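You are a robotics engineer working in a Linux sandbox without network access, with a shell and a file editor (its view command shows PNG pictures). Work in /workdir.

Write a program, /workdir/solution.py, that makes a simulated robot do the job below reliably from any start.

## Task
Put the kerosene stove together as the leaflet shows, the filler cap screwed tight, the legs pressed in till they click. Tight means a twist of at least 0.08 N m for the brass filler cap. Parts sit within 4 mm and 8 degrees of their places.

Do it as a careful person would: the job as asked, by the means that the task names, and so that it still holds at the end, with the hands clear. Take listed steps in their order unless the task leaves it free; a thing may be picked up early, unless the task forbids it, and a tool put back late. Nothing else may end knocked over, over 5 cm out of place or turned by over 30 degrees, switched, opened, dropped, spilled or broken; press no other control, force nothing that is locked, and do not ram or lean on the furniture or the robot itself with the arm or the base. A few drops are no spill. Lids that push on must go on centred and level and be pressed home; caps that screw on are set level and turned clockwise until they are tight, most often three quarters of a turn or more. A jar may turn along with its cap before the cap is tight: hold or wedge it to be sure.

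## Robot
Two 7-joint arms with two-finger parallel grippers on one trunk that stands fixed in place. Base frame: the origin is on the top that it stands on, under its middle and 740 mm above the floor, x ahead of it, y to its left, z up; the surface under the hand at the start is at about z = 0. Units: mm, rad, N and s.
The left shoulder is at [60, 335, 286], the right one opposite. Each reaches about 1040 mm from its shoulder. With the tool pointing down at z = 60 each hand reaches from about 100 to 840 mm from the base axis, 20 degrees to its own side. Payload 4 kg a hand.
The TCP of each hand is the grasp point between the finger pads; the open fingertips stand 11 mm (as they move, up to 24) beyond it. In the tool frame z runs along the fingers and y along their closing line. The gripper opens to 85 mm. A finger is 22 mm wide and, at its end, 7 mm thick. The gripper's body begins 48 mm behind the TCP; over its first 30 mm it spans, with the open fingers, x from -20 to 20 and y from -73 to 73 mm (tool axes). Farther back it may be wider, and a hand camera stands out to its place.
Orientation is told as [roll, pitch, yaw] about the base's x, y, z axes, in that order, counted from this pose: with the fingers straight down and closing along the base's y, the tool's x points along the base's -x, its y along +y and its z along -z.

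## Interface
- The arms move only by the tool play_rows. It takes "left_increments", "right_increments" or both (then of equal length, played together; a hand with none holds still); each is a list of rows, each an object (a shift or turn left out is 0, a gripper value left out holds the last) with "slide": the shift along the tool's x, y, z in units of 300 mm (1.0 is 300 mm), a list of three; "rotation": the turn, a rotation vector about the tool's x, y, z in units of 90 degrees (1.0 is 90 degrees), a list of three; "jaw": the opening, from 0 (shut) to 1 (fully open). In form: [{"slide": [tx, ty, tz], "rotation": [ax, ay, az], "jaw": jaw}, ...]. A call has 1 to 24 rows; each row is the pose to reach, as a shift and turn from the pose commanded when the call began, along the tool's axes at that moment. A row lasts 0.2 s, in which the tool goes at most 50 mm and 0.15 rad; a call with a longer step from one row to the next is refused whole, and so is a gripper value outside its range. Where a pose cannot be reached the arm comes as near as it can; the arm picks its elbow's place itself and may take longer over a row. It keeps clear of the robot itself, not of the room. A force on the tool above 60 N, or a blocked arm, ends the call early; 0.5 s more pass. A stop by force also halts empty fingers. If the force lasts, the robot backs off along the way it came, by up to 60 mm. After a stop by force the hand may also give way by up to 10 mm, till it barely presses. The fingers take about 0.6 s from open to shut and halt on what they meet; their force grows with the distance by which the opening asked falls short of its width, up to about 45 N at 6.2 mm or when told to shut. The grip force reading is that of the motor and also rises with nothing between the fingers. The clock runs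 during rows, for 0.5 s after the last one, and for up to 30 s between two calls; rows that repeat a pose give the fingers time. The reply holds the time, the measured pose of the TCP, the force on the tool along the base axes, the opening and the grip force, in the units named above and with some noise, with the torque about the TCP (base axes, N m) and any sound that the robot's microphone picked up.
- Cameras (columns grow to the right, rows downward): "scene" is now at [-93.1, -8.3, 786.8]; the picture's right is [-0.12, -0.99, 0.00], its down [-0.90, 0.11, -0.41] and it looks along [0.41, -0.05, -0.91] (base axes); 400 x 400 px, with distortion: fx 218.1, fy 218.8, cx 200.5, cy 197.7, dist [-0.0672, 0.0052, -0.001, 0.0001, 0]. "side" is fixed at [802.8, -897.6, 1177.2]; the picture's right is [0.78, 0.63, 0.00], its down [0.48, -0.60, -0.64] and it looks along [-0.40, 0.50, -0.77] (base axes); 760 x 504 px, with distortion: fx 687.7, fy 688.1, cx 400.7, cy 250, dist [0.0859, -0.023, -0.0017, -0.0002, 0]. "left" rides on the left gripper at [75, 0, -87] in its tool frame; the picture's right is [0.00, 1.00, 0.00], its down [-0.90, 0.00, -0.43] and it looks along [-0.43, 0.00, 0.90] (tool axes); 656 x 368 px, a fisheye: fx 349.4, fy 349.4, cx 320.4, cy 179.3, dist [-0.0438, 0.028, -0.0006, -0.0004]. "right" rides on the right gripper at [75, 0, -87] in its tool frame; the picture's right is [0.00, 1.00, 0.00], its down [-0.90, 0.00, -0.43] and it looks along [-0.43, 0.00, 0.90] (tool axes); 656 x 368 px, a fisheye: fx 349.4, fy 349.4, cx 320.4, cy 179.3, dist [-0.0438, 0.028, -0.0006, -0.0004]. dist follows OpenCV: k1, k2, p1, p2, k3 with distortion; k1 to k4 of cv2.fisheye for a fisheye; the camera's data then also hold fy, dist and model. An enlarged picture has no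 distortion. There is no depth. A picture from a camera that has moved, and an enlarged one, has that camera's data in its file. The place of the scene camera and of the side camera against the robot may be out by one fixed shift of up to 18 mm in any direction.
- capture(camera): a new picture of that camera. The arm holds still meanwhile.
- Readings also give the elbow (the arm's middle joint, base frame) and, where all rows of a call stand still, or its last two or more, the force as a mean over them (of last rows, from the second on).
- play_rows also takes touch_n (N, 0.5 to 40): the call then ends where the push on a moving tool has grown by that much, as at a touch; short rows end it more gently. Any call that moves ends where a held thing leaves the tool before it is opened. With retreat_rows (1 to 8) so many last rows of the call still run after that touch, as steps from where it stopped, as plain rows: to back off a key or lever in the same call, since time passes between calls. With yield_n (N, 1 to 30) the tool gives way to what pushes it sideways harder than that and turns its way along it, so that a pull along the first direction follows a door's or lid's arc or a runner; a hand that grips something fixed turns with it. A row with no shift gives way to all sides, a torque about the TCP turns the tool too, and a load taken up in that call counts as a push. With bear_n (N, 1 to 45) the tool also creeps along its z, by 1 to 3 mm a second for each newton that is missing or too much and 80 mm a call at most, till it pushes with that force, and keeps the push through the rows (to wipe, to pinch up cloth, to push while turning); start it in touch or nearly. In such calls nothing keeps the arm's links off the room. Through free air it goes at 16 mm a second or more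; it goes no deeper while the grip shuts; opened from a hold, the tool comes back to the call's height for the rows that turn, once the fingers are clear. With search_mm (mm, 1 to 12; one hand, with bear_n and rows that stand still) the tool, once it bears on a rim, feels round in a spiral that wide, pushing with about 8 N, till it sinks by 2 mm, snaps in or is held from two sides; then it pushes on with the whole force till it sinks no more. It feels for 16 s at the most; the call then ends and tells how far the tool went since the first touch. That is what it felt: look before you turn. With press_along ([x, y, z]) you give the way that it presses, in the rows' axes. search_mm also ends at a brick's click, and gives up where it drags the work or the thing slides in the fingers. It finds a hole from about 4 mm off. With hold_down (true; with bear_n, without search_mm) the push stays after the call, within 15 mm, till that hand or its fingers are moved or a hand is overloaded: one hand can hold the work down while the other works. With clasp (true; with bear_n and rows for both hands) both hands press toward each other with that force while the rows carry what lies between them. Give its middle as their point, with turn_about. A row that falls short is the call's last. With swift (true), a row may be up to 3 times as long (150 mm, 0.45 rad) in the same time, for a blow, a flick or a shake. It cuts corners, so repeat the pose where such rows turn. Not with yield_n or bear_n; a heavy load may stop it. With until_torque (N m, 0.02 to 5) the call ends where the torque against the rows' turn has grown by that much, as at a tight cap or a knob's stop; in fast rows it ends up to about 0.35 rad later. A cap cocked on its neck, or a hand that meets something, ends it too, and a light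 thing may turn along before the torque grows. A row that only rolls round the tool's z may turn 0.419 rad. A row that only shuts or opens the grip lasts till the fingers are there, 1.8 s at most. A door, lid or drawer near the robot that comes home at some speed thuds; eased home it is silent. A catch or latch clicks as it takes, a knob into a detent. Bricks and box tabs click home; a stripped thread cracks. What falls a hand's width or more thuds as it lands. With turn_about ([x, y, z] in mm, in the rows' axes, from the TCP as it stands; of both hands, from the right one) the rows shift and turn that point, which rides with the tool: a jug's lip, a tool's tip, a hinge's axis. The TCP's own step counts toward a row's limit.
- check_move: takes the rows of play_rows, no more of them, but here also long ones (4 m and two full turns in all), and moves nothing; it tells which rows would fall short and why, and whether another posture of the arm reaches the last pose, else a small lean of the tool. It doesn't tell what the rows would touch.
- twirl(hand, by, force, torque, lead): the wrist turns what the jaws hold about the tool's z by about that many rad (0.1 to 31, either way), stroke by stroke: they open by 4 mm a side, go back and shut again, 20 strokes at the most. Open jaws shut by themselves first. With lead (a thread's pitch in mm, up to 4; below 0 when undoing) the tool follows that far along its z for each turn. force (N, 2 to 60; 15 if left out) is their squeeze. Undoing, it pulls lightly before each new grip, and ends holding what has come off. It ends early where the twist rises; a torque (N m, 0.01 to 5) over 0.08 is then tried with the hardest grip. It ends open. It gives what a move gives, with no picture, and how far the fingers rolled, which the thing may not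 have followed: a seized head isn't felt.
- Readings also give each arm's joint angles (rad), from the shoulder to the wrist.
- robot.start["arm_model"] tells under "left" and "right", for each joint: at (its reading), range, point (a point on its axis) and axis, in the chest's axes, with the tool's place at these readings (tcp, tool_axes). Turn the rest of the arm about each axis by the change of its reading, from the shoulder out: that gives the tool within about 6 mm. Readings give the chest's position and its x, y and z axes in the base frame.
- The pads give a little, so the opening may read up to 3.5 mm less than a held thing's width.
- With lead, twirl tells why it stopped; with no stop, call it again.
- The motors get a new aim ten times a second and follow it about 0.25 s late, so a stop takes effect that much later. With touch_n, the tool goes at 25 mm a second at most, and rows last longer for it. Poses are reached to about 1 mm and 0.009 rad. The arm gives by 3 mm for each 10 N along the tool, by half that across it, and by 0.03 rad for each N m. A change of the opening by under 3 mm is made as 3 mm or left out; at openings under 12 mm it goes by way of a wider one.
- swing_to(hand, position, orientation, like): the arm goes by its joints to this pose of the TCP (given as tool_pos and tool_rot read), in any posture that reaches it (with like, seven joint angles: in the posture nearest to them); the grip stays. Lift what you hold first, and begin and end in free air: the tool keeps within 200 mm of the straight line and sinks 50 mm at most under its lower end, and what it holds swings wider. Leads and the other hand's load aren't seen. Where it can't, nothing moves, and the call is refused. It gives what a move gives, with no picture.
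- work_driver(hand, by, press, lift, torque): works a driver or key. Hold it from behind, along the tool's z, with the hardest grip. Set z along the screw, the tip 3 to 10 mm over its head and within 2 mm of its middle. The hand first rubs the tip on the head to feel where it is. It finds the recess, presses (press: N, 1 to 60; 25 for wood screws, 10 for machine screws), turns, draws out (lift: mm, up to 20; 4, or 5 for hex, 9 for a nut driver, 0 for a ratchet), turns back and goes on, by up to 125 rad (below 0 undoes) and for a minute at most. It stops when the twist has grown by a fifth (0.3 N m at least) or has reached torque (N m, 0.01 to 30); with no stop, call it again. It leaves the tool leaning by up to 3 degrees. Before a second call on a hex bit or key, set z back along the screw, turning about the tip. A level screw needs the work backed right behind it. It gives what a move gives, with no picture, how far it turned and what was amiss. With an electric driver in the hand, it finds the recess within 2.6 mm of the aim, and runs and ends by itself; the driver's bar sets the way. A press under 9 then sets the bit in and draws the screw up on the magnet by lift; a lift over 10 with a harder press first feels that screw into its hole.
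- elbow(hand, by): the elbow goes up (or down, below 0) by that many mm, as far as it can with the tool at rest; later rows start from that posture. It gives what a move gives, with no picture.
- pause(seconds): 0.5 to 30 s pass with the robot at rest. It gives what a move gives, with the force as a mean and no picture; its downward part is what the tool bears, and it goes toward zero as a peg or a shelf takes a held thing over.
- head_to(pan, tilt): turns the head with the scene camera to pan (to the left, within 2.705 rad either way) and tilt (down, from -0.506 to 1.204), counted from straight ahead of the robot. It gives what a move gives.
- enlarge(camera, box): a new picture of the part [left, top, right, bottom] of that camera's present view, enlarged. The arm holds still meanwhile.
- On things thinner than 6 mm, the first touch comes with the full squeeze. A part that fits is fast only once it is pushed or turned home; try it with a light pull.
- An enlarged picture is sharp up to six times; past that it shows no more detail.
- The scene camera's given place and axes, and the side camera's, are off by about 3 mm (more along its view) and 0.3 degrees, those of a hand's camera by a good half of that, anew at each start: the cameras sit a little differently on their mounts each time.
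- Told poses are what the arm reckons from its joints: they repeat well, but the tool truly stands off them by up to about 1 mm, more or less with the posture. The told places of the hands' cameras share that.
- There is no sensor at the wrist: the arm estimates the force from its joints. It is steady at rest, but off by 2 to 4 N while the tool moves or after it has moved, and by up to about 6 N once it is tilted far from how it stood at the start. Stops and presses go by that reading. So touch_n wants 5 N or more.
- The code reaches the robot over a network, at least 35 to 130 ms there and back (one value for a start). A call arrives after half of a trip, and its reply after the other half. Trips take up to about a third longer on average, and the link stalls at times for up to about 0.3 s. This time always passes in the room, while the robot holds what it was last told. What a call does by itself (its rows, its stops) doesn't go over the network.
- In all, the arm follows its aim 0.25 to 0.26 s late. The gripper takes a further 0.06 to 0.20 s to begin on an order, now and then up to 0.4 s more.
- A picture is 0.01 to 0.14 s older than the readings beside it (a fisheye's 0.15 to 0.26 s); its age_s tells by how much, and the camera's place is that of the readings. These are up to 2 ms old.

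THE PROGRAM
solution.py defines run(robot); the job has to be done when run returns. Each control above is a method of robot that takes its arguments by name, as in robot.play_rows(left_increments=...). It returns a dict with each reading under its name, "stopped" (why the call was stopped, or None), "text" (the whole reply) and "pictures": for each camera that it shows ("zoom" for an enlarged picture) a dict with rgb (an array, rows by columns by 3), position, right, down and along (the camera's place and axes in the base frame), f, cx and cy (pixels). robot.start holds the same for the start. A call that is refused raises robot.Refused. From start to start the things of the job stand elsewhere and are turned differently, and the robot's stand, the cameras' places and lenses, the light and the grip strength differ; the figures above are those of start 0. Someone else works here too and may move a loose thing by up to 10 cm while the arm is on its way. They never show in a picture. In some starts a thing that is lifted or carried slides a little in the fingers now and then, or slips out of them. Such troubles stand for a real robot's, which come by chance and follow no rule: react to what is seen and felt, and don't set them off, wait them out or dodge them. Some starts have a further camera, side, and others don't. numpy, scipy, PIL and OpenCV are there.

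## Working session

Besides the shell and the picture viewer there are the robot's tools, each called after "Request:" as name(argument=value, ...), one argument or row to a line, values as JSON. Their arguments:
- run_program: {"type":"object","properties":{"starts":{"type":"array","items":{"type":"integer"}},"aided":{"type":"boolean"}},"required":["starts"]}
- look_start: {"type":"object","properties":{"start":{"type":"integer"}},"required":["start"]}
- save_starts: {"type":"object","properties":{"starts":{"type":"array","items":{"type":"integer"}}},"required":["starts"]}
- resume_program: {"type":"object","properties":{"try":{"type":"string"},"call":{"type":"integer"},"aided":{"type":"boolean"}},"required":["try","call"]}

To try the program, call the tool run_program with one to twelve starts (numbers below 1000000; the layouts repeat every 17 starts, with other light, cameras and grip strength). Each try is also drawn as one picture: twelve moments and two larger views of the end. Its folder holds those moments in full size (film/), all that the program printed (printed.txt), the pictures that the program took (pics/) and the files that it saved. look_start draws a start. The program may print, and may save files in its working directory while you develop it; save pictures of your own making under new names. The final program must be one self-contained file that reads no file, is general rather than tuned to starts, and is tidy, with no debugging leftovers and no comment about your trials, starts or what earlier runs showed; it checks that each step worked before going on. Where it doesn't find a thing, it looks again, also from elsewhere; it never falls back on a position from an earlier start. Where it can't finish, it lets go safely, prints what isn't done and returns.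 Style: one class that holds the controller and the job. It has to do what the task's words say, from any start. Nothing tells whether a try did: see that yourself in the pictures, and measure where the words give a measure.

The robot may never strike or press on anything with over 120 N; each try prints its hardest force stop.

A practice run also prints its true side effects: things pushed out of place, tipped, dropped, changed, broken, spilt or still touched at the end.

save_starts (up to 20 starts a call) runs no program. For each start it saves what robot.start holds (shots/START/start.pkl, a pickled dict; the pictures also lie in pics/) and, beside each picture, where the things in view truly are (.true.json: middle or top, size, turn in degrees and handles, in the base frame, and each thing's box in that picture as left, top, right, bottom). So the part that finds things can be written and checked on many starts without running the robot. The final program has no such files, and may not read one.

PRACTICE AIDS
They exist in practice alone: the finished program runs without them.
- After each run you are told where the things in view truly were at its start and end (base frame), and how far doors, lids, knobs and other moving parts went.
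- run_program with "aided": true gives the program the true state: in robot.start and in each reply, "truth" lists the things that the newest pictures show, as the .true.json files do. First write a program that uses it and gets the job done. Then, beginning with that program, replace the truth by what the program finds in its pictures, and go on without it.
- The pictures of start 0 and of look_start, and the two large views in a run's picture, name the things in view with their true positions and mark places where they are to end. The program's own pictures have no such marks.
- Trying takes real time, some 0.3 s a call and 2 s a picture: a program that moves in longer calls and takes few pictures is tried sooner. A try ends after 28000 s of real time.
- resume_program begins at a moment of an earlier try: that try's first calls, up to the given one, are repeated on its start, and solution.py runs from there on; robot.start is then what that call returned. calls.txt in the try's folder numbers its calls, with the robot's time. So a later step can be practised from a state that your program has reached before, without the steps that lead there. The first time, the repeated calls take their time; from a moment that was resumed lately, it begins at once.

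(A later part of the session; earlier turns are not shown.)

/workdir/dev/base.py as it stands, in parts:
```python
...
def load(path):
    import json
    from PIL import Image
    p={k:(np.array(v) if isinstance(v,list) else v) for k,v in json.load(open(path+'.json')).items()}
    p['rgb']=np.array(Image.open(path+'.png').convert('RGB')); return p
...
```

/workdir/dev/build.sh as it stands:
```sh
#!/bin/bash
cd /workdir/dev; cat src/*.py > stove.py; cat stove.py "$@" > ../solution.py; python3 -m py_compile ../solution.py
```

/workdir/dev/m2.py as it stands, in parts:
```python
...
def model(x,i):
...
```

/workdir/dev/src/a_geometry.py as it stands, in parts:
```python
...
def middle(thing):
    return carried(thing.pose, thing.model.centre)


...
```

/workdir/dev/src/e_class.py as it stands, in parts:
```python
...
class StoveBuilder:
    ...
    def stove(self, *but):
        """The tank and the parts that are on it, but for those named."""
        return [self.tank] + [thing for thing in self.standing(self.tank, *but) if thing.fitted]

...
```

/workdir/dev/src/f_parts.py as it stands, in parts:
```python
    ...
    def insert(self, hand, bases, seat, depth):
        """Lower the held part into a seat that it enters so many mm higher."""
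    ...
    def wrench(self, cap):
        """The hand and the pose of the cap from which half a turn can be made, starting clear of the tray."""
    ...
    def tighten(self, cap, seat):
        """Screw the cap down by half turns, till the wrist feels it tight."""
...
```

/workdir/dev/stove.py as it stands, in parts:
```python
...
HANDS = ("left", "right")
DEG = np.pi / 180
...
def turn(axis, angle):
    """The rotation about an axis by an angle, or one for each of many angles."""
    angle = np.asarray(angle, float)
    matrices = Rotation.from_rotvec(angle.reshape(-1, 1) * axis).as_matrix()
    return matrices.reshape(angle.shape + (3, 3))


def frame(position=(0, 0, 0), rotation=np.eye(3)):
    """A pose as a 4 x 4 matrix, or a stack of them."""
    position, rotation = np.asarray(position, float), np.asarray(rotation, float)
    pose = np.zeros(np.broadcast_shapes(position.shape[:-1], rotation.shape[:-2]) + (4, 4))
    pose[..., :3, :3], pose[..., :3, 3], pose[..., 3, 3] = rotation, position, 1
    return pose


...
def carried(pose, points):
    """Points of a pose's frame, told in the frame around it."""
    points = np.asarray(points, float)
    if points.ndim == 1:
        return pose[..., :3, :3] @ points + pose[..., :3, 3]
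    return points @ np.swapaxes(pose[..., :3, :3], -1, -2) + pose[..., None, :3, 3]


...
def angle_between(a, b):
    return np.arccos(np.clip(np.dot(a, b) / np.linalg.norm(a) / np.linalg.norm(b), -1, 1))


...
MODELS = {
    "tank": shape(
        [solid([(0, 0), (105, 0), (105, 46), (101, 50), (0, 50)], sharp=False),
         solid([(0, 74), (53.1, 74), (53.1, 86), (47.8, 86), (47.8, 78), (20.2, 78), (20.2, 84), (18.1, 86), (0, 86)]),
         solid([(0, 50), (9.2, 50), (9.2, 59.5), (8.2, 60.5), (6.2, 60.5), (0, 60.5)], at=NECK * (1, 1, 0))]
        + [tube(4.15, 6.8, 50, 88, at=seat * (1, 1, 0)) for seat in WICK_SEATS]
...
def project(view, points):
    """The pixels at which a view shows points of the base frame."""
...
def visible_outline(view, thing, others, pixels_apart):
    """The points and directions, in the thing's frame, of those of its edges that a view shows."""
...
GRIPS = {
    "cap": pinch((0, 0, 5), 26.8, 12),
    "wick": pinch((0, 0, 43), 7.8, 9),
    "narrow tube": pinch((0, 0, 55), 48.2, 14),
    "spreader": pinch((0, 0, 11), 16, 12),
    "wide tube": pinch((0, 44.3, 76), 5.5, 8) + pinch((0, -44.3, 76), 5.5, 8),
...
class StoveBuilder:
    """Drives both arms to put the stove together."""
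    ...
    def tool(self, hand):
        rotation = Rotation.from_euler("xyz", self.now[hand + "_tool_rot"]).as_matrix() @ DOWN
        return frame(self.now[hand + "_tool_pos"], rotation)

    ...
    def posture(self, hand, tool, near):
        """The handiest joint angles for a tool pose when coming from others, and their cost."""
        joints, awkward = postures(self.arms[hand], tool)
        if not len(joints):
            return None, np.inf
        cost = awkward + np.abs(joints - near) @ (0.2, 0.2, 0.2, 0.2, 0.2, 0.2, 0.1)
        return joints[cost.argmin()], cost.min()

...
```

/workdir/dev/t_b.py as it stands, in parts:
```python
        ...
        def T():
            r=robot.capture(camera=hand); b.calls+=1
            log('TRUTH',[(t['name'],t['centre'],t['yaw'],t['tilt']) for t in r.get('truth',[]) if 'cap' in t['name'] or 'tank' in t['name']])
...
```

```bash
cd /workdir/dev; cat src/f_parts.py
```

```text
    # ------------------------------------------------------------ choosing a grip

    def hold(self, hand, part, poses, grip, near, costs=0.0, taking=False):
        """The handiest way to hold a part by a grip at one of the poses, in reach and touching nothing."""
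        shut = hand_model(round(grip.width)).skin
        costs = np.repeat(np.broadcast_to(costs, len(poses)), len(spins(part.model)))
        poses = (np.array(poses)[:, None] @ spins(part.model)).reshape(-1, 4, 4)
        tools = poses @ grip.tool
        tilts = np.arccos(np.clip(-tools[:, 2, 2], -1, 1))
        level = np.minimum(carried(poses, part.model.skin)[..., 2].min(1), 0)
        fair = (tilts < 95 * DEG) & (np.abs(tools[:, 2, 1]) < 0.75) & ((shut @ tools[:, 2, :3].T).min(0) + tools[:, 2, 3] > level + 0.3)
        costs, choices, best = costs + 4 * tilts + 4 * np.abs(tools[:, 2, 1]), [], None
        for number in [k for k in np.argsort(costs) if fair[k]][:48]:
            joints, cost = self.posture(hand, tools[number], near)
            if joints is not None:
                choices.append(Record(cost=cost + costs[number], tool=tools[number], pose=poses[number], joints=joints))
        for choice in sorted(choices, key=lambda choice: choice.cost):
            if best and best.cost <= choice.cost:
                break
            if self.vet(hand, part, grip, choice, taking) and (not best or choice.cost < best.cost):
                best = choice
        return best

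    def vet(self, hand, part, grip, hold, taking):
        """Whether the hand can get to a hold and away.  Notes the ways in and out, and adds to its cost."""
        others, tool, itself = self.standing(part), hold.tool, Record(model=part.model, pose=hold.pose)
        fingers = carried(tool, hand_model(round(grip.width + grip.spare)).skin)
        balls, radii = arm_balls(forward(self.arms[hand], hold.joints)[0])
        if gap(carried(tool, hand_model(round(grip.width)).skin), others, reach=1) < 0.3 \
                or gap(fingers, [MAST, *(self.body(side)[0] for side in HANDS)]) < 9 \
                or gap(balls[:, 6:], [MAST, *others], radii[6:]) < 11:
            return False

        def room_along(way):
            if self.posture(hand, shifted(tool, 110 * way), hold.joints)[0] is None:
                return 0.0
            swept = fingers + np.array([0, 12, 30, 60])[:, None, None] * way
            return min(gap(swept, others, reach=12), 4 * gap(swept, [itself], reach=3) + 1)

        back, up = -tool[:3, 2], unit(Z - tool[:3, 1] * tool[2, 1]) if taking else Z
        free = above = room_along(up)
        hold.way, hold.lift = up, Z
        if taking and back @ up < 0.99:
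            behind = room_along(back)
            if behind > min(above, 3):
                hold.way, free = back, behind
            if part.strayed and (above < 1 or gap(surface(part) + 20 * Z, others) < -2):
                hold.lift, above = back, behind
                hold.cost += 3 * (gap(surface(part) + 20 * back, others) < -2)
        foot = carried(hold.pose, sole(part.model)) + 12 * Z
        hold.cost += (12 - free) / 4 + 4 * hidden(foot, self.eye(hand, tool)[:3, 3], others).mean()
        return min(free, above) > 1

    def plan(self, part, targets, costs):
        """The hand, the grip and the holds with which to take a part and to put it at one of the targets."""
        poses = [part.pose]
        if part.kind in REVERSIBLE and part.pose[2, 2] < 0.7:
            poses.append(upended(part))

        def least(grip, ends, more=0.0):
            tools = np.array(ends)[:, None] @ spins(part.model) @ grip.tool
            return (4 * np.arccos(np.clip(-tools[..., 2, 2], -1, 1)).min(1) + more).min()

        best, enough = None, np.inf
        for bound, _, grip in sorted((grip.cost + least(grip, poses) + least(grip, targets, costs), number, grip)
                                     for number, grip in enumerate(GRIPS[part.kind])):
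            if bound > enough:
                break
            for hand in HANDS:
                take = self.hold(hand, part, poses, grip, self.joints(hand), taking=True)
                put = take and self.hold(hand, part, targets, grip, take.joints, costs)
                if put and (not best or grip.cost + take.cost + put.cost < best.cost):
                    best = Record(cost=grip.cost + take.cost + put.cost, hand=hand, grip=grip, take=take, put=put)
                    enough = min(enough, bound + 4.5, best.cost - 1)
        return best

    def free_spot(self, part):
        """A clear place on the table, near a part, at which both hands are at ease."""
        spots = grid(self.table, 25)
        obstacles = [MAST, *self.standing(part), *(self.body(hand)[0] for hand in HANDS)]
        taken = np.vstack([surface(thing)[::4, :2] for thing in obstacles])
        room = np.minimum(cKDTree(taken).query(spots[:, :2])[0], -outside(self.table, spots) - 50) - part.model.size / 2
        stretch = np.array([np.abs(np.linalg.norm((spots - arm.points[1])[:, :2], axis=1) - 430) for arm in self.arms.values()])
        away = np.linalg.norm((spots - middle(part))[:, :2], axis=1)
        return spots[(4 * np.minimum(room, 75) - 0.4 * stretch.min(0) - 0.2 * stretch.max(0) - 0.2 * np.abs(away - 120)).argmax()]

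    def choose(self, step, seat):
        """The part for a step and a plan for it.  One that cannot go straight to its seat is first laid down handier."""
        loose = [thing for thing in self.of_kind(step.kind) if not thing.fitted]
        orders = [(not part.strayed, aside, np.linalg.norm(middle(part) - seat[:3, 3]), number)
                  for number, part in enumerate(loose) for aside in (False, True)]
        for _, aside, _, number in sorted(orders):
            part = loose[number]
            targets, costs = [seat], [0.0]
            if aside:
                spot, stances = self.free_spot(part), STANCES[part.kind]
                targets = [frame(spot, turn(Z, yaw)) @ shifted(stance, -carried(stance, part.model.centre) * (1, 1, 0))
                           for stance in stances for yaw in np.arange(0, 360, 45) * DEG]
                costs = np.repeat(8.0 * np.arccos([stance[2, 2] for stance in stances]), 8)
            elif step.depth > 30:
                targets, costs = [seat, shifted(seat, (step.depth - 14) * Z)], [0.0, 6.0]
            plan = self.plan(part, targets, np.array(costs))
            if plan:
                plan.aside = aside
                return part, plan
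        raise RuntimeError(f"no {step.kind} can be reached")

    # ------------------------------------------------------------ taking and putting

    def sight(self, hand, thing, shift, earlier=()):
        """Look at a thing that stands within so many mm of where it is known, and note its place."""
        views = [*earlier, self.view(hand, self.around(thing, shift + 4))]
        seen = Record(model=thing.model, pose=thing.pose)
        freedom = np.vstack([on_table(thing, shift, shift * DEG), freedom_of([(2.5 if earlier else 0.5) * Z])])
        if fit(views, seen, self.standing(thing), freedom) < 0.3:
            self.doubt(thing)
        thing.pose = seen.pose
        return views

    def straddle(self, hand, part, grip, way=Z):
        """Bring the open fingers round a part, coming against a way."""
        tips = carried(part.pose @ grip.tool, (0, 0, finger_reach(grip.width)))
        clear = min(((surface(part) - tips) @ way).max(), 45) + 8
        self.set_jaw(hand, grip.width + grip.spare)
        self.travel(hand, shifted(part.pose @ grip.tool, way * (clear + max(62, 115 - crown(part)[2]))))
        self.way_out[hand] = way
        views = self.sight(hand, part, 10)
        self.reach(hand, shifted(part.pose @ grip.tool, way * clear), 1.5)
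        self.sight(hand, part, 2.5, views)
        self.reach(hand, shifted(part.pose @ grip.tool, way * clear), 0.7)
        left = (self.tool(hand) - part.pose @ grip.tool)[:3, 3] @ way
        if self.push(hand, -left * way, 4.0, 9) > 2.5:
            raise RuntimeError(f"the fingers ran into something at the {part.kind}")

    def grasp(self, hand, part, grip):
        self.set_jaw(hand, 0)
        if abs(self.opening(hand) - grip.width + 0.5) > 3.5:
            raise RuntimeError(f"the fingers did not shut on the {part.kind}")

    def pick(self, hand, part, grip, hold):
        part.pose = hold.pose
        self.straddle(hand, part, grip, hold.way)
        self.grasp(hand, part, grip)
        part.origin, part.grip, part.in_hand = part.pose, grip, inverse(self.tool(hand)) @ part.pose
        part.in_hand[1, 3] = inverse(grip.tool)[1, 3]
        self.held[hand], width = part, self.opening(hand)
        if self.push(hand, hold.lift * (80 - 35 * hold.lift[2]), 10.0, 20) > 10 or abs(self.opening(hand) - width) > 3:
            raise RuntimeError(f"the {part.kind} did not come up with the hand")
        self.way_out[hand] = Z

    def outlook(self, hand, entry):
        """A pose of the held part near the one at which it enters its seat, from which the seat can be seen."""
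        part, choices = self.held[hand], []
        mouth, tool = carried(entry, sole(part.model)), entry @ inverse(part.in_hand)
        back = np.cross(tool[:3, 1], Z) * np.sign(-np.cross(tool[:3, 1], Z) @ (self.eye(hand, tool) - tool)[:3, 3])
        gripper = hand_model(round(self.opening(hand)))
        for aside in (0, 10, 20, 35):
            for height in (15, 25, 40):
                shift = aside * back + height * Z
                load = [Record(model=part.model, pose=shifted(entry, shift)), Record(model=gripper, pose=shifted(tool, shift))]
                if aside == 0 or min(gap(surface(thing), self.standing()) for thing in load) > 6:
                    covered = hidden(mouth, self.eye(hand, load[1].pose)[:3, 3], load).mean()
                    choices.append((covered + np.linalg.norm(shift) / 150, len(choices), load[0].pose))
        return min(choices)[2]

    def see_in_hand(self, hand, view):
        """Note how the held part sits between the fingers, in which it may have slid or swung."""
        part, tool, sights = self.held[hand], self.tool(hand), []
        x, y, z = tool[:3, :3].T
        lever = middle(part) - carried(tool, (0, 0, finger_reach(part.grip.width) - 7))
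        for slid, slide, swing in ((0, 1.0, 0.015), (3, 5.0, 0.15), (12, 5.0, 0.15), (24, 7.0, 0.15), (3, 5.0, 0.4)):
            seen = Record(model=part.model, pose=shifted(part.pose, -slid * Z))
            freedom = np.vstack([freedom_of([1.2 * x, 1.8 * y, 1.2 * z, slide * Z], [0.012 * np.cross(y, Z)]),
                                 swing * np.append(np.cross(y, lever), y)])
            support = fit([view], seen, self.standing(), freedom)
            sights.append((support - 0.08 * (slid > 0), len(sights), seen.pose))
            if support > 0.5:
                break
        support, _, pose = max(sights)
        if support < 0.25:
            raise RuntimeError(f"the {part.kind} does not sit in the hand as it did")
        part.pose, part.in_hand = pose, inverse(tool) @ pose

    def shift_stove(self, view, bases, shift, *others):
        """Fit some parts of the stove to a view, and note the whole as moved.  Gives their move, or None."""
        for size in (1, 3):
            seen = group(bases)
            freedom = freedom_of([size * shift * X, size * shift * Y, 1.5 * Z], [size * shift * 0.004 * Z])
            if fit([view], seen, [*self.standing(*bases), *others], freedom) > 0.3:
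                change = seen.pose @ inverse(bases[0].pose)
                for thing in self.stove():
                    thing.pose = shifted(change @ thing.pose, -change[2, 3] * Z)
                return change
        return self.doubt(bases[0])

    def aim(self, hand, bases, entry):
        """Look at the held part and at the things that take it.  Gives their move since they were last seen."""
        part = self.held[hand]
        mouth = carried(entry, sole(part.model))
        view = self.view(hand, np.vstack([self.around(part, 15), *(mouth + 35 * way for way in (X, -X, Y, -Y))]))
        self.see_in_hand(hand, view)
        return self.shift_stove(view, bases, 4, part)

    def hover(self, hand, pose, tolerance=2.0):
        """Move the held part straight to a pose."""
        part = self.held[hand]
        self.reach(hand, pose @ inverse(part.in_hand), tolerance, part.in_hand[:3, 3])

    def insert(self, hand, bases, seat, depth):
        """Lower the held part into a seat that it enters so many mm higher."""
        part, first, place = self.held[hand], min(depth, 8), inverse(self.tank.pose) @ shifted(seat, depth * Z)
        for _ in range(3):
            entry = self.tank.pose @ place
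            self.travel(hand, self.outlook(hand, entry) @ inverse(part.in_hand))
            entry = self.aim(hand, bases, entry) @ entry
            self.hover(hand, shifted(entry, Z * max(8, part.pose[2, 3] - entry[2, 3])))
            self.hover(hand, shifted(entry, 3 * Z), 0.5)
            self.push(hand, -Z * (3 + first + (2 if first == depth else 0)), 1.0, 7)
            if entry[2, 3] - part.pose[2, 3] < first / 2:
                self.feel(hand)
            if entry[2, 3] - part.pose[2, 3] > first / 2:
                for touch in (7, 10):
                    left = part.pose[2, 3] - entry[2, 3] + depth
                    if left > 2:
                        self.push(hand, -Z * (left + 1), 2.5, touch)
                return
            self.line(hand, shifted(self.tool(hand), 12 * Z))
        raise RuntimeError(f"the {part.kind} does not go in")

    def feel(self, hand):
        """Search for the seat with the held part, which bears on its rim."""
        down = (-Z @ self.tool(hand)[:3, :3]).tolist()
        self.act("play_rows", **{hand + "_increments": [{}] * 3}, bear_n=9, search_mm=3.5, press_along=down)

    def release(self, hand):
        part, self.held[hand] = self.held[hand], None
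        self.set_jaw(hand, part.grip.width + part.grip.spare)
        tips = carried(self.tool(hand), (0, 0, finger_reach(part.grip.width)))
        self.line(hand, shifted(self.tool(hand), Z * (crown(part)[2] + 15 - tips[2])), 10.0)

    def set_down(self, hand, pose):
        """Put the held part down at a pose."""
        part = self.held[hand]
        if np.linalg.norm((part.pose - pose)[:2, 3]) > 5:
            self.travel(hand, shifted(pose, 50 * Z) @ inverse(part.in_hand))
            self.hover(hand, shifted(pose, 50 * Z), 0.7)
        self.push(hand, -Z * (part.pose[2, 3] - pose[2, 3] + 1.5), 3.0, 7)
        self.release(hand)
        part.pose = pose

    def let_go(self, hand):
        """Lower the held part till something bears it, and leave it there."""
        part = self.held[hand]
        for _ in range(6):
            if self.push(hand, -72 * Z, 3.0, 7) > 3:
                break
        self.release(hand)
        self.lose(part)

    def recover(self):
        """Put back what the hands hold, and take them clear of what they were at."""
        for hand in HANDS:
            if self.held[hand]:
                self.attempt(self.set_down, hand, self.held[hand].origin)
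            if self.held[hand]:
                self.attempt(self.let_go, hand)
            if self.tool(hand)[2, 3] < 300:
                self.attempt(self.set_jaw, hand, self.opening(hand) + 5)
                self.attempt(self.push, hand, 60 * self.way_out[hand], 10.0, 15)
            self.way_out[hand] = Z

    # ------------------------------------------------------------ the steps

    def bases(self, step):
        return [thing for thing in self.of_kind(step.base) if thing.fitted]

    def seat(self, step):
        bases = self.bases(step)
        return (bases[0] if len(bases) == 1 else self.tank).pose @ step.place

    def sits(self, view, part, seat):
        """Whether a view shows a part on a seat.  If so, its place is noted."""
        stove = self.stove(part)
        register(view, stove, [*self.standing(part, *stove), Record(model=part.model, pose=seat)])
        seen = Record(model=part.model, pose=seat)
        support = fit([view], seen, self.standing(part), freedom_of([2 * X, 2 * Y, 2 * Z], [0.03 * X, 0.03 * Y]))
        if support < 0.4 or not is_at(seen, seat):
            return False
        part.pose = shifted(seat, (middle(seen) - carried(seat, part.model.centre)) * (1, 1, 0))
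        return True

    def confirm(self, hand, part, seat):
        """See that a part sits on a seat: with the hand that put it there, or else from another side."""
        part.pose = seat
        points, outward = self.around(part, 30), np.arctan2(*(middle(part) - middle(self.tank))[1::-1])
        sides = [polar(0.6, outward + angle, 1) for angle in (-1, 1)]
        if not (self.sits(self.view(hand, points), part, seat)
                or self.sits(self.look_from(sides, crown(part), 130, points), part, seat)):
            self.lose(part)
            raise RuntimeError(f"the {part.kind} does not sit in its place")

    def install(self, step):
        """Put a part on the seat of a step.  Gives the part, or None if it was only laid down handier."""
        seat = self.seat(step)
        for part in self.of_kind(step.kind):
            if part.strayed and is_at(part, seat, 3.5):
                part.pose = seat
                return part
        part, plan = self.choose(step, seat)
        self.take_turn(plan.hand, plan.take.tool, plan.put.tool)
        self.pick(plan.hand, part, plan.grip, plan.take)
        if plan.aside:
            self.set_down(plan.hand, plan.put.pose)
            part.strayed, part.block = False, None
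            return None
        self.insert(plan.hand, self.bases(step), plan.put.pose, step.depth - (plan.put.pose - seat)[2, 3])
        self.release(plan.hand)
        self.confirm(plan.hand, part, self.seat(step))
        return part

    def take_hold(self, part, grip, hand, pose):
        """Shut the fingers of a hand on a part that is on the stove."""
        part.pose = pose
        self.take_turn(hand, pose @ grip.tool)
        self.straddle(hand, part, grip)
        self.grasp(hand, part, grip)

    def press(self, leg):
        """Press a leg home, with the fingertips bearing on the shoulder under its pin."""
        holds = [(self.hold(hand, leg, [leg.pose], PRESSING_GRIP, self.joints(hand)), hand) for hand in HANDS]
        holds = [(hold.cost, hand, hold.pose) for hold, hand in holds if hold]
        if not holds:
            raise RuntimeError("the leg cannot be reached")
        _, hand, pose = min(holds)
        self.take_hold(leg, PRESSING_GRIP, hand, pose)
        for touch in (15, 28, 40):
            if not self.snapped:
                self.push(hand, -Z * (8 + 0.3 * touch), 1.0, touch)
        if not self.snapped:
            self.push(hand, -6 * Z, 1.0, 7)
            self.line(hand, shifted(self.tool(hand), -16 * Z), 1.0)
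        self.line(hand, shifted(self.tool(hand), Z * 1), 4.0)
        self.set_jaw(hand, PRESSING_GRIP.width + PRESSING_GRIP.spare)
        self.line(hand, shifted(self.tool(hand), 30 * Z), 10.0)
        if not self.snapped:
            raise RuntimeError("the leg has not clicked")

    def wrench(self, cap):
        """The hand and the pose of the cap from which half a turn can be made, starting clear of the tray."""
        choices = []
        for hand in HANDS:
            for yaw in (0, np.pi):
                pose = frame(cap.pose[:3, 3], self.tank.pose[:3, :3] @ turn(Z, yaw))
                joints, cost = self.posture(hand, pose @ TURNING_GRIP.tool, self.joints(hand))
                if joints is not None and joints[6] + 0.0 < 0.0:
                    choices.append((cost, hand, yaw, pose))
        if not choices:
            raise RuntimeError("the cap cannot be reached")
        return min(choices)[1::2]

    def tighten(self, cap, seat):
        """Screw the cap down by half turns, till the wrist feels it tight."""
        grip = TURNING_GRIP
        hand, pose = self.wrench(cap)
        self.take_hold(cap, grip, hand, pose)
        start = self.tool(hand)
        for stroke in range(8):
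            if stroke >= 4:
                self.act("twirl", hand=hand, by=0.5, force=40, torque=0.1, lead=3.0)
                if "torque" in (self.now["stopped"] or ""):
                    break
                self.grasp(hand, cap, grip)
            self.roll(hand, np.pi + 0.08, 0.3, 3.0)
            self.set_jaw(hand, grip.width + grip.spare)
            height = self.tool(hand)[2, 3]
            self.line(hand, shifted(self.tool(hand), 32 * Z))
            self.roll(hand, -np.pi, 0.4)
            self.reach(hand, shifted(start, Z * (height + 32 - start[2, 3])), 0.7)
            self.push(hand, Z * (max(height, start[2, 3] - 6) - self.tool(hand)[2, 3]), 4.0, 9)
            self.grasp(hand, cap, grip)
        else:
            raise RuntimeError("the cap does not get tight")
        self.line(hand, shifted(self.tool(hand), 70 * Z), 15.0)
        cap.pose = shifted(seat, -6 * Z)
        self.shift_stove(self.view(hand, self.around(self.tank, 0)), [self.tank], 6)
        self.confirm(hand, cap, self.tank.pose @ frame(NECK - 10.5 * Z))

    def work(self, step):
        """Do what is left of a step."""
        for sought in list(self.lost):
            if {step.kind, step.base, "tank"} & {member.kind for member in sought.members}:
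                self.retrieve(sought)
                self.lost = [other for other in self.lost if other is not sought]
        for hand in sorted(set(HANDS) - self.calibrated):
            self.calibrate(hand)
        if not step.part:
            step.part = self.install(step)
            if not step.part:
                return
            step.part.fitted, step.part.strayed, step.part.doubted, step.part.block = True, False, False, None
        if step.kind == "cap":
            self.tighten(step.part, self.seat(step))
        if step.kind == "leg" and not self.snapped:
            self.press(step.part)
        step.done, self.snapped = True, False

    def inspect(self):
        """Look at the finished stove from two sides for parts that have been pushed off their seats."""
        open_to_view = [step for step in self.steps if step.kind in ("spreader", "wide tube", "ring", "rest")]
        points = np.vstack([self.around(step.part, 10) for step in open_to_view])
        target = np.append(middle(self.tank)[:2], points[:, 2].max())
        for angle in (0.5, 0.5 + np.pi, 2.0):
            view = self.look_from([polar(0.5, angle, 1)], target, 170, points)
            open_to_view = [step for step in open_to_view if not self.sits(view, step.part, step.part.pose)]
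            if not open_to_view:
                return
        for step in open_to_view:
            self.lose(step.part)

    def assemble(self):
        """Do the steps in their order, each again where it went wrong."""
        while left := [step for step in self.steps if not step.done]:
            step = left[0]
            step.tries += 1
            if step.tries > 8:
                raise RuntimeError(f"giving up on the {step.kind}")
            if not self.attempt(self.work, step):
                self.recover()
            elif all(step.done for step in self.steps):
                self.attempt(self.inspect)

    def run(self):
        self.attempt(self.survey) and self.attempt(self.assemble)
        self.recover()
        for hand in HANDS:
            self.attempt(self.take_turn, hand)
        left = [step.kind for step in self.steps if not step.done]
        print("Not done: " + ", ".join(left) if left else "The stove is together.")


def run(robot):
    StoveBuilder(robot).run()
```

```bash
cd /workdir/dev; sed -n 135,195p src/e_class.py; echo ------; cat t_dbg.py t_a.py t_b.py; cat brief.sh state.sh
```

```text
    def posture(self, hand, tool, near):
        """The handiest joint angles for a tool pose when coming from others, and their cost."""
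        joints, awkward = postures(self.arms[hand], tool)
        if not len(joints):
            return None, np.inf
        cost = awkward + np.abs(joints - near) @ (0.2, 0.2, 0.2, 0.2, 0.2, 0.2, 0.1)
        return joints[cost.argmin()], cost.min()

    def sweep(self, hand, first, last):
        """The postures that a swing goes through."""
        return np.linspace(first, last, int(np.abs(last - first) @ (25, 25, 15, 20, 12, 12, 6)) + 2)

    def route(self, hand, goal, obstacles):
        """A free way to a tool pose: the pose to rise to first, and the postures to swing through."""
        start, here = self.tool(hand), self.joints(hand)
        needed = min(14.0, self.room(hand, here, obstacles) - 1)
        shoulder = self.arms[hand].points[1]
        middle = (start[:3, 3] + goal[:3, 3]) / 2 - shoulder
        detours = [None] + [tool_pose(shoulder + polar(400, np.arctan2(middle[1], middle[0]) * share, 90), yaw)
                            for share in (1, 0) for yaw in (np.pi, np.pi / 2, -np.pi / 2)]
        lowest = min(start[2, 3], goal[2, 3])
        for detour in detours:
            for height in np.arange(lowest, 420, 30):
                risen, above = (shifted(pose, Z * max(0, height - pose[2, 3])) for pose in (start, goal))
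                first = here if risen[2, 3] - start[2, 3] < 1 else self.posture(hand, risen, here)[0]
                stops = [first]
                for pose in (detour, above):
                    if pose is not None and stops[-1] is not None:
                        stops.append(self.posture(hand, pose, stops[-1])[0])
                if stops[-1] is None:
                    continue
                below = self.posture(hand, goal, stops[-1])[0]
                if below is None or np.abs(below - stops[-1])[[3, 5, 6]].max() > 1.2:
                    continue
                paths = [self.sweep(hand, a, b) for a, b in zip(stops, stops[1:])]
                least = min(needed, self.room(hand, below, obstacles) - 1)
                upright = np.vstack([self.sweep(hand, here, first), self.sweep(hand, stops[-1], below)])
                if self.room(hand, np.vstack(paths), obstacles, self.floor) >= max(least, 1) \
                        and self.room(hand, upright, obstacles) >= min(least, 4):
                    return risen, paths
        return None

    def travel(self, hand, goal):
        """Bring the tool to a pose by a free way, moving the other arm aside if need be."""
        other = HANDS[hand == "left"]
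        route = self.route(hand, goal, self.standing() + self.body(other))
        if route is None:
            self.park(other, goal)
            route = self.route(hand, goal, self.standing() + self.body(other))
        if route is None:
            raise RuntimeError(f"the {hand} hand has no free way")
        self.follow(hand, route, goal)

    def follow(self, hand, route, goal):
        risen, paths = route
        self.reach(hand, risen, 5.0)
        for path in paths:
            legs = int(np.abs(path[-1] - path[0])[:6].max() / 1.1) + 1
            for joints in np.linspace(path[0], path[-1], legs + 1)[1:]:
                tool = forward(self.arms[hand], joints)[1][0]
                angles = Rotation.from_matrix(tool[:3, :3] @ DOWN).as_euler("xyz")
------


import pickle, time, traceback, base64, zlib
np.set_printoptions(precision=2,suppress=True,linewidth=200)
LOG=open('log.txt','w')
def log(*a): print(*a,file=LOG,flush=True)
def P(T): return '%s %s'%(T[:3,3].round(2),(Rotation.from_matrix(T[:3,:3]).as_rotvec()/DEG).round(2))
KIND={id(m):k for k,m in MODELS.items()}
_search=search; QUIET=[0]
def search(kind,*a,**k):
    QUIET[0]+=1; r=_search(kind,*a,**k); QUIET[0]-=1
    
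    if r and r[0].merit>0.05: log('search',kind,'ZOOM' if a[0][0].fisheye is None else '',[(round(float(t.merit),2),round(float(t.shown),2),carried(t.pose,t.model.centre).round().tolist()) for t in r[:3]])
    return r
_fit=fit
def fit(views,thing,others,freedom):
    a=thing.pose; s=_fit(views,thing,others,freedom)
    if not QUIET[0]:
        c=thing.model.centre*(1,1,0) if id(thing.model) in KIND else thing.model.centre
        log('  fit',KIND.get(id(thing.model)),[v.n for v in views],'s=%.2f'%s,'at',carried(thing.pose,c),'moved',carried(thing.pose,c)-carried(a,c),(Rotation.from_matrix(thing.pose[:3,:3]@a[:3,:3].T).as_rotvec()/DEG).round(2))
        for v in views:
            if not hasattr(v,'shown'): v.shown=v.rgb.copy()
            pts,_=visible_outline(v,thing,others,7)
            for u in project(v,carried(thing.pose,pts)): cv2.circle(v.shown,(int(round(u[0])),int(round(u[1]))),1,(255,0,0) if 'green' in thing.model.colours else (0,255,255),-1)
            cv2.imwrite('o%03d.jpg'%v.n,v.shown[...,::-1])
    return s
class Dbg(StoveBuilder):
    n=0; calls=0
    def act(self,control,**a):
        r=super().act(control,**a); self.calls+=1
        h=a.get('hand') or next((h for h in HANDS if h+'_increments' in a),None) or (control=='pause' and next((h for h in HANDS if self.held[h]),None))
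        if h:
            extra=[l for l in r['text'].split('\n') if not l.startswith(('clock','left_','right_','chest','head','left joints','right joints','truth'))]
            log('  #%d %.1f %s %s'%(self.calls,r['clock'],control[:5],h[0]),r[h+'_tool_pos'],r[h+'_tool_rot'],'F',r[h+'_ft_force'],'w',r[h+'_gripper_width'],{k:v for k,v in a.items() if k not in('hand','position','orientation','like','seconds',h+'_increments')} or '',r[h+'_joint angles'] if control=='swing_to' else '',' | '.join(extra))
        return r
    def view(self,hand,points=None):
        v=super().view(hand,points); self.n+=1; self.calls+=1; v.n=self.n
        slim=lambda ts:[(t.kind,t.pose) for t in ts]
        d={k:x for k,x in vars(v).items() if k not in('cache','robot','rgb')}
        d.update(hand=hand,now={k:x for k,x in self.now.items() if k not in('pictures','text')},things=slim(self.things),png=cv2.imencode('.png',v.rgb)[1],table=self.table)
        pickle.dump(d,open('v%03d.pkl'%self.n,'wb')); log('  view',self.n,hand,'zoom %.1f'%(v.f/349.4))
        return v
    def truth(self,name):
        r=self.robot.capture(camera='scene'); self.calls+=1
        log('TRUTH',[(t['centre'],t['yaw'],t['tilt']) for t in r.get('truth',[]) if name in t['name']])
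    def confirm(self,hand,part):
        log('RELEASED',part.kind,P(part.pose)); super().confirm(hand,part)
        r=self.robot.capture(camera=hand); self.calls+=1
        ts=sorted(r.get('truth',[]),key=lambda t:np.linalg.norm(np.array(t['centre'])-carried(part.pose,part.model.centre)))
        log('TRUTH',[(t['name'],t['centre'],t['yaw'],t['tilt']) for t in ts[:1]],'mine',carried(part.pose,part.model.centre))
        self.checkpoint(part.kind+' done')
    def plan(self,part,seat):
        t=time.process_time(); p=super().plan(part,seat)
        log('PLAN',part.kind,part.pose[:3,3],p and (p.hand,round(p.cost,1),round(p.grip.lean/DEG)),'%.1fs'%(time.process_time()-t)); return p
    def checkpoint(self,name):
        class Pk(pickle.Pickler):
            def persistent_id(s,o): return KIND.get(id(o))
        d={k:x for k,x in vars(self).items() if k not in('robot','now')}
        d['lenses']={h:{**l,'rgb':np.zeros((368,656,0),np.uint8)} for h,l in self.lenses.items()}
        with open('ck%04d.pkl'%self.calls,'wb') as f: Pk(f).dump(d)
        log('CHECKPOINT',self.calls,name)
def builder(robot):
    if 'STATE' not in globals(): return Dbg(robot)
    import io
    class Un(pickle.Unpickler):
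        def persistent_load(s,k): return MODELS[k]
    b=Dbg.__new__(Dbg); vars(b).update(Un(io.BytesIO(zlib.decompress(base64.b64decode(STATE)))).load()); b.robot=robot; b.now=robot.start
    return b
def run(robot):
    b=builder(robot)
    try:
        b.rise(); b.survey()
        log('FOUND',[(t.kind,t.pose[:3,3].round().tolist()) for t in b.things])
        for h in HANDS: b.calibrate(h)
        b.checkpoint('calibrated')
        b.assemble()
    except Exception: log(traceback.format_exc())
    log('END cpu',time.process_time())
def run(robot):
    b=builder(robot)
    try:
        b.rise(); b.survey()
        for h in HANDS: b.calibrate(h)
        b.checkpoint('calibrated')
        tank=b.tank
        cap=b.install("cap", [tank], tank.pose @ frame(NECK - 4.5 * Z), 4.5)
        grip=pinch((0, 0, 6), 26.8, 10)[0]
        best=None
        for hand in HANDS:
            for yaw in (0,np.pi):
                pose=frame(cap.pose[:3,3],tank.pose[:3,:3]@turn(Z,yaw))
                j,c=b.posture(hand,pose@grip.tool,b.joints(hand))
                if j is None: continue
                j2,c2=b.posture(hand,pose@grip.tool@frame(rotation=turn(Z,np.pi)),j)
                jm,c3=b.posture(hand,pose@grip.tool@frame(rotation=turn(Z,np.pi/2)),j)
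                log(hand,yaw,j,c,j2,jm)
                if j2 is not None and jm is not None and abs(jm[6]-j[6])<2 and abs(j2[6]-jm[6])<2 and (best is None or c+c2<best[0]): best=(c+c2,hand,pose)
        _,hand,cap.pose=best
        b.take_turn(hand,cap.pose)
        b.straddle(hand,cap,grip)
        def M(tag): log(tag,'M',b.now[hand+'_moment'],'F',b.now[hand+'_ft_force'],'grip',b.now[hand+'_grasp_force'],b.now[hand+'_joint angles'])
        def roll(a,n,lead=0,hold=0,**o):
            rows=[{'rotation':[0,0,a*k/n/(np.pi/2)],'slide':[0,0,lead*a*k/n/2/np.pi/300]} for k in range(1,n+1)]
            return b.act('play_rows',**{hand+'_increments':rows+rows[-1:]*hold},**o)['stopped']
        def T():
            r=robot.capture(camera=hand); b.calls+=1
            log('TRUTH',[(t['name'],t['centre'],t['yaw'],t['tilt']) for t in r.get('truth',[]) if 'cap' in t['name'] or 'tank' in t['name']])
        def A(tag,n=10):
            ms=[]
            for _ in range(n):
                r=b.robot.pause(seconds=0.5); b.calls+=1; ms.append(r[hand+'_moment'])
            log(tag,'Mz %.3f sd %.3f'%(np.mean(ms,0)[2],np.std(ms,0)[2]),r[hand+'_ft_force'],r[hand+'_tool_pos'],r[hand+'_tool_rot'])
        def TT():
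            r=robot.capture(camera=hand); b.calls+=1
            ts=[(t['name'],t['centre'],t['yaw'],t['tilt']) for t in r.get('truth',[]) if 'cap' in t['name'] or 'tank' in t['name']]
            log('TRUTH',ts); return ts
        done=False; moved=0
        for stroke in range(6):
            start=b.tool(hand)
            b.set_jaw(hand,0); A('shut')
            if stroke<3:
                roll(np.pi,12,3.0); A('turned'); TT()
            else:
                for k in range(16):
                    last=TT()
                    roll(np.pi/16,2,3.0); A('step')
                    if any('tank' in t[0] for t in last) or b.now['stopped'] or 'heard' in b.now['text']: moved+=1
                    if moved>=2: done=True; break
                if done: break
            b.set_jaw(hand,36.8)
            z=b.tool(hand)[2,3]
            b.line(hand,shifted(b.tool(hand),32*Z))
            roll(-np.pi,8)
            b.reach(hand,shifted(start,(z+32-start[2,3])*Z),0.7)
            b.sink(hand,b.tool(hand)[2,3]-z,4.0,9)
        b.set_jaw(hand,31.5); A('open')
        b.line(hand,shifted(b.tool(hand),60*Z)); TT()
    except Exception: log(traceback.format_exc())
    log('END cpu',time.process_time())
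#!/bin/bash
# brief.sh run : events only
for d in /workdir/runs/$1*; do echo "=== $d"; grep -E '^(PLAN|TRUTH|END|Runtime|.*Error)|twirl|left the|click|search_mm|thud|crack|sound|blocked|overload' $d/log.txt | sed 's/; the commanded pose now.*got//; s/ F \[[^]]*\]//' | cut -c1-${2:-300}; cat $d/printed.txt | tail -5; done
#!/bin/bash
# state.sh run call -> t_state.py
python3 -c "
import base64,zlib,sys,glob
f=glob.glob('/workdir/runs/$1*/ck%04d.pkl'%$2)[0]
open('/workdir/dev/t_state.py','w').write('\nSTATE=%r\n'%base64.b64encode(zlib.compress(open(f,'rb').read())))"
```

```bash
cd /workdir/dev; python3 - <<'E'
import re
p='src/f_parts.py'; s=open(p).read()
old=s[s.index('    def wrench(self, cap):'):s.index('    def tighten(self, cap, seat):')]
new='''    def wrench(self, cap):
        """The hand and the pose of the cap from which half a turn can be made, starting clear of the tray."""
        choices = []
        for hand, arm in self.arms.items():
            for yaw in np.array([0, 180, -30, 150, 30, 210]) * DEG:
                pose = frame(cap.pose[:3, 3], self.tank.pose[:3, :3] @ turn(Z, yaw))
                joints, cost = self.posture(hand, pose @ TURNING_GRIP.tool, self.joints(hand))
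                if joints is not None and joints[6] * (arm.axes[6] @ arm.tool[:, 2]) < -0.75:
                    choices.append((cost + 3 * abs(np.sin(yaw)), hand, yaw, pose))
        if not choices:
            raise RuntimeError("the cap cannot be reached")
        return min(choices)[1::2]

'''
s=s.replace(old,new); open(p,'w').write(s)
E
cat > t_dbg.py <<'E'


import pickle, time, traceback, base64, zlib
np.set_printoptions(precision=2,suppress=True,linewidth=200)
LOG=open('log.txt','w')
def log(*a): print(*a,file=LOG,flush=True)
_print=print
def print(*a,**k):
    _print(*a,**k)
    if not k: log('SAY',*a)
def P(T): return '%s %s'%(T[:3,3].round(2),(Rotation.from_matrix(T[:3,:3]).as_rotvec()/DEG).round(2))
KIND={id(m):k for k,m in MODELS.items()}
_search=search; QUIET=[0]
def search(sought,*a,**k):
    QUIET[0]+=1; r=_search(sought,*a,**k); QUIET[0]-=1
    if r and r[0].merit>0.05: log('search',sought.kind,'ZOOM' if a[0][0].fisheye is None else '',[(round(float(t.merit),2),round(float(t.support),2),round(float(t.shown),2),carried(t.pose,t.model.centre).round().tolist()) for t in r[:3]])
    return r
def draw(views,thing,others):
    for v in views:
        if not hasattr(v,'shown'): v.shown=v.rgb.copy()
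        pts,_=visible_outline(v,thing,others,7)
        for u in project(v,carried(thing.pose,pts)): cv2.circle(v.shown,(int(round(u[0])),int(round(u[1]))),1,(255,0,0) if 'green' in thing.model.colours else (0,255,255),-1)
        cv2.imwrite('o%03d.jpg'%v.n,v.shown[...,::-1])
_anywhere=search_anywhere
def search_anywhere(model,views,known,*a,**k):
    t=time.process_time(); QUIET[0]+=1; r=_anywhere(model,views,known,*a,**k); QUIET[0]-=1
    log('ANYWHERE',KIND.get(id(model)),[v.n for v in views],'merit %.2f'%r.merit,middle(r),'axis',r.pose[:3,2],'%.1fs'%(time.process_time()-t)); draw(views,r,known)
    return r
_fit=fit
def fit(views,thing,others,freedom):
    a=thing.pose; s=_fit(views,thing,others,freedom)
    if not QUIET[0]:
        c=thing.model.centre*(1,1,0) if id(thing.model) in KIND else thing.model.centre
        log('  fit',KIND.get(id(thing.model)),[v.n for v in views],'s=%.2f'%s,'at',carried(thing.pose,c),'moved',carried(thing.pose,c)-carried(a,c),(Rotation.from_matrix(thing.pose[:3,:3]@a[:3,:3].T).as_rotvec()/DEG).round(2))
        draw(views,thing,others)
    return s
class Dbg(StoveBuilder):
    n=0; calls=0
    def call(self,control,**a):
        r=super().call(control,**a); self.calls+=1
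        return r
    def act(self,control,**a):
        try: return super().act(control,**a)
        finally:
            r=self.now
            h=a.get('hand') or next((h for h in HANDS if h+'_increments' in a),None) or (control=='pause' and next((h for h in HANDS if self.held[h]),None))
            if h:
                extra=[l for l in r['text'].split('\n') if not l.startswith(('clock','left_','right_','chest','head','left joints','right joints','truth'))]
                log('  #%d %.1f %s %s'%(self.calls,r['clock'],control[:5],h[0]),r[h+'_tool_pos'],r[h+'_tool_rot'],'F',r[h+'_ft_force'],'w',r[h+'_gripper_width'],{k:v for k,v in a.items() if k not in('hand','position','orientation','like','seconds',h+'_increments')} or '',r[h+'_joint angles'] if control=='swing_to' else '',' | '.join(extra))
    def view(self,hand,points=None):
        v=super().view(hand,points); self.n+=1; v.n=self.n
        slim=lambda ts:[(t.kind,t.pose) for t in ts]
        d={k:x for k,x in vars(v).items() if k not in('cache','robot','rgb')}
        d.update(hand=hand,now={k:x for k,x in self.now.items() if k not in('pictures','text')},things=slim(self.things),png=cv2.imencode('.png',v.rgb)[1],table=self.table)
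        pickle.dump(d,open('v%03d.pkl'%self.n,'wb')); log('  view',self.n,hand,'zoom %.1f'%(v.f/349.4))
        return v
    def truth(self,hand,part):
        if 'truth' not in self.robot.start: return
        r=self.call('capture',camera=hand)
        ts=sorted(r.get('truth',[]),key=lambda t:np.linalg.norm(np.array(t['centre'])-middle(part)))
        log('TRUTH',[(t['name'],t['centre'],t['yaw'],t['tilt']) for t in ts[:1]],'mine',middle(part))
    def confirm(self,hand,part,seat):
        log('RELEASED',part.kind,P(part.pose))
        try: super().confirm(hand,part,seat)
        finally: self.truth(hand,part)
    def work(self,step):
        self.checkpoint('step %d %s try %d'%([s is step for s in self.steps].index(True),step.kind,step.tries))
        super().work(step)
    def survey(self):
        if not self.things: super().survey()
        log('FOUND',[(t.kind,t.pose[:3,3].round().tolist()) for t in self.things],'LOST',[s.kind for s in self.lost])
    def plan(self,part,*a):
        t=time.process_time(); p=super().plan(part,*a)
        log('PLAN',part.kind,middle(part),len(a[0]),p and (p.hand,round(p.cost,1),[g is p.grip for g in GRIPS[part.kind]].index(True),'tilts',round(angle_between(p.take.tool[:3,2],-Z)/DEG),round(angle_between(p.put.tool[:3,2],-Z)/DEG)),'%.1fs'%(time.process_time()-t)); return p
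    def checkpoint(self,name):
        class Pk(pickle.Pickler):
            def persistent_id(s,o): return KIND.get(id(o))
        d={k:x for k,x in vars(self).items() if k not in('robot','now')}
        d['lenses']={h:{**l,'rgb':np.zeros((368,656,0),np.uint8)} for h,l in self.lenses.items()}
        with open('ck%04d.pkl'%self.calls,'wb') as f: Pk(f).dump(d)
        log('CHECKPOINT',self.calls,name,'clock',self.now['clock'])
def builder(robot,cls=Dbg):
    if 'STATE' not in globals(): return cls(robot)
    import io
    class Un(pickle.Unpickler):
        def persistent_load(s,k): return MODELS[k]
    b=cls.__new__(cls); vars(b).update(Un(io.BytesIO(zlib.decompress(base64.b64decode(STATE)))).load()); b.robot=robot; b.now=robot.start
    return b
E
cat > t_a.py <<'E'
def run(robot):
    b=builder(robot)
    try: b.run()
    except Exception: log(traceback.format_exc())
    log('END cpu',time.process_time(),'clock',b.now['clock'])
E
cat > brief.sh <<'E'
#!/bin/bash
# brief.sh run : events only
for d in /workdir/runs/$1*; do echo "=== $d"; grep -E '^(PLAN|TRUTH|END|SAY|ANYWHERE|FAULT|Traceback|.*Error)|twirl|left the|heard|search_mm|thud|crack|sound|blocked|overload' $d/log.txt | sed 's/; the commanded pose now.*got//; s/ F \[[^]]*\]//' | cut -c1-${2:-300}; done
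E
cat > say.sh <<'E'
#!/bin/bash
# say.sh run : troubles only
for d in /workdir/runs/$1*; do echo "=== $d"; grep -E '^(END|SAY|ANYWHERE|FAULT|Traceback|.*Error)|left the|search_mm|thud|crack|blocked|overload' $d/log.txt | sed 's/; the commanded pose now.*got//; s/ F \[[^]]*\]//' | cut -c1-${2:-220}; done
E
chmod +x say.sh; ./build.sh t_dbg.py t_a.py; python3 -m pyflakes stove.py 2>&1 | head; python3 - <<'E'
import sys,pickle,time
sys.path.insert(0,'/workdir/dev')
t=time.time()
import stove
print(time.time()-t)
s=pickle.load(open('/workdir/shots/0/start.pkl','rb'))
class R: start=s
b=stove.StoveBuilder(R)
for h,a in b.arms.items(): print(h,a.axes[6]@a.tool[:,2])
E
```

```text
python3.13: No module named pyflakes
0.4228372573852539
left 1.0
right -1.0
```

Request:
run_program(
  starts=[1,5],
  aided=true,
)

```text
start 1: the program ran to its end; ended at 660 s after 326 calls; force stops 0; side effects: none; picture: runs/019_start1/film.png
truly, at the start (base frame, mm): stiff wick middle [139.0, 103.0, 33.0], turned -84.0 degrees; stiff wick middle [179.0, 107.0, 33.0], turned -84.0 degrees; stiff wick middle [143.0, 64.0, 33.0], turned -84.0 degrees; stiff wick middle [183.0, 68.0, 33.0], turned -84.0 degrees; stiff wick middle [147.0, 24.0, 33.0], turned -84.0 degrees; stiff wick middle [187.0, 28.0, 33.0], turned -84.0 degrees; narrow flame tube middle [542.0, -4.0, 40.0], turned 2.0 degrees; brass flame spreader middle [266.0, 200.0, 13.0], turned 157.0 degrees; wide flame tube middle [392.0, 159.0, 44.0], turned -120.0 degrees; stove top ring middle [377.0, -348.0, 8.0], turned -90.0 degrees; iron pot rest middle [131.0, -476.0, 15.0], turned -8.0 degrees; iron pot rest middle [195.0, -562.0, 15.0], turned -132.0 degrees; iron pot rest middle [314.0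, -585.0, 15.0], turned 49.0 degrees; brass filler cap middle [43.0, 215.0, 9.0], turned 166.0 degrees; stove leg middle [136.0, -270.0, 74.0], turned -56.0 degrees; stove leg middle [161.0, -307.0, 74.0], turned -56.0 degrees
truly, at the end (base frame, mm): stiff wick middle [321.0, -130.0, 79.0], turned -120.0 degrees; stiff wick middle [292.0, -147.0, 79.0], turned -122.0 degrees; stiff wick middle [263.0, -130.0, 79.0], turned -120.0 degrees; stiff wick middle [263.0, -95.0, 79.0], turned -106.0 degrees; stiff wick middle [293.0, -79.0, 79.0], turned -106.0 degrees; stiff wick middle [322.0, -96.0, 79.0], turned -106.0 degrees; narrow flame tube middle [292.0, -114.0, 119.0], turned -29.0 degrees; brass flame spreader middle [266.0, 200.0, 13.0], turned 157.0 degrees; wide flame tube middle [392.0, 159.0, 44.0], turned -120.0 degrees; stove top ring middle [377.0, -348.0, 8.0], turned -90.0 degrees; iron pot rest middle [131.0, -476.0, 15.0], turned -8.0 degrees; iron pot rest middle [195.0, -562.0, 15.0], turned -132.0 degrees; iron pot rest middle [314.0, -585.0, 15.0], turned 49.0 degrees; brass filler cap middle [206.0, -112.0, 59.0], turned -162.0 degrees; stove leg middle [136.0, -270.0, 74.0], turned -56.0 degrees; stove leg middle [161.0, -307.0, 74.0], turned -56.0 degrees
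the left arm cannot get out of the way
the left arm cannot get out of the way
the left arm cannot get out of the way
the left arm cannot get out of the way
the left arm cannot get out of the way
the left arm cannot get out of the way
the left arm cannot get out of the way
the left arm cannot get out of the way
giving up on the spreader
Not done: spreader, wide tube, leg, leg, leg, ring, rest, rest, rest

start 5: the program ran to its end; ended at 904 s after 479 calls; force stops 0; side effects: none; picture: runs/019_start5/film.png
truly, at the start (base frame, mm): stiff wick middle [241.0, 346.0, 33.0], turned -66.0 degrees; stiff wick middle [278.0, 362.0, 33.0], turned -66.0 degrees; stiff wick middle [257.0, 309.0, 33.0], turned -66.0 degrees; stiff wick middle [293.0, 325.0, 33.0], turned -66.0 degrees; stiff wick middle [273.0, 273.0, 33.0], turned -66.0 degrees; stiff wick middle [309.0, 289.0, 33.0], turned -66.0 degrees; narrow flame tube middle [443.0, 310.0, 40.0], turned 64.0 degrees; brass flame spreader middle [512.0, 500.0, 13.0], turned 110.0 degrees; wide flame tube middle [574.0, 391.0, 44.0], turned 22.0 degrees; stove top ring middle [377.0, -136.0, 8.0], turned -90.0 degrees; iron pot rest middle [338.0, -389.0, 15.0], turned -149.0 degrees; iron pot rest middle [203.0, -238.0, 15.0], turned -95.0 degrees; iron pot rest middle [256.0, -324.0, 15.0], turned 81.0 degrees; brass filler cap middle [115.0, 393.0, 9.0], turned 3.0 degrees; stove leg middle [184.0, -48.0, 74.0], turned -83.0 degrees; stove leg middle [190.0, -93.0, 74.0], turned -83.0 degrees
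truly, at the end (base frame, mm): stiff wick middle [291.0, 65.0, 79.0], turned -76.0 degrees; stiff wick middle [320.0, 82.0, 79.0], turned -75.0 degrees; stiff wick middle [261.0, 116.0, 79.0], turned -75.0 degrees; stiff wick middle [261.0, 82.0, 79.0], turned -75.0 degrees; stiff wick middle [320.0, 116.0, 79.0], turned -76.0 degrees; stiff wick middle [291.0, 133.0, 79.0], turned -75.0 degrees; narrow flame tube middle [291.0, 99.0, 119.0], turned 18.0 degrees; brass flame spreader middle [291.0, 98.0, 165.0], turned 50.0 degrees; wide flame tube middle [478.0, 251.0, 44.0], turned -15.0 degrees; stove top ring middle [377.0, -136.0, 8.0], turned -90.0 degrees; iron pot rest middle [338.0, -389.0, 15.0], turned -149.0 degrees; iron pot rest middle [203.0, -238.0, 15.0], turned -95.0 degrees; iron pot rest middle [256.0, -324.0, 15.0], turned 81.0 degrees; brass filler cap middle [205.0, 99.0, 59.0], turned -38.0 degrees; stove leg middle [184.0, -48.0, 74.0], turned -83.0 degrees; stove leg middle [190.0, -93.0, 74.0], turned -83.0 degrees
giving up on the wide tube
Not done: wide tube, leg, leg, leg, ring, rest, rest, rest
```

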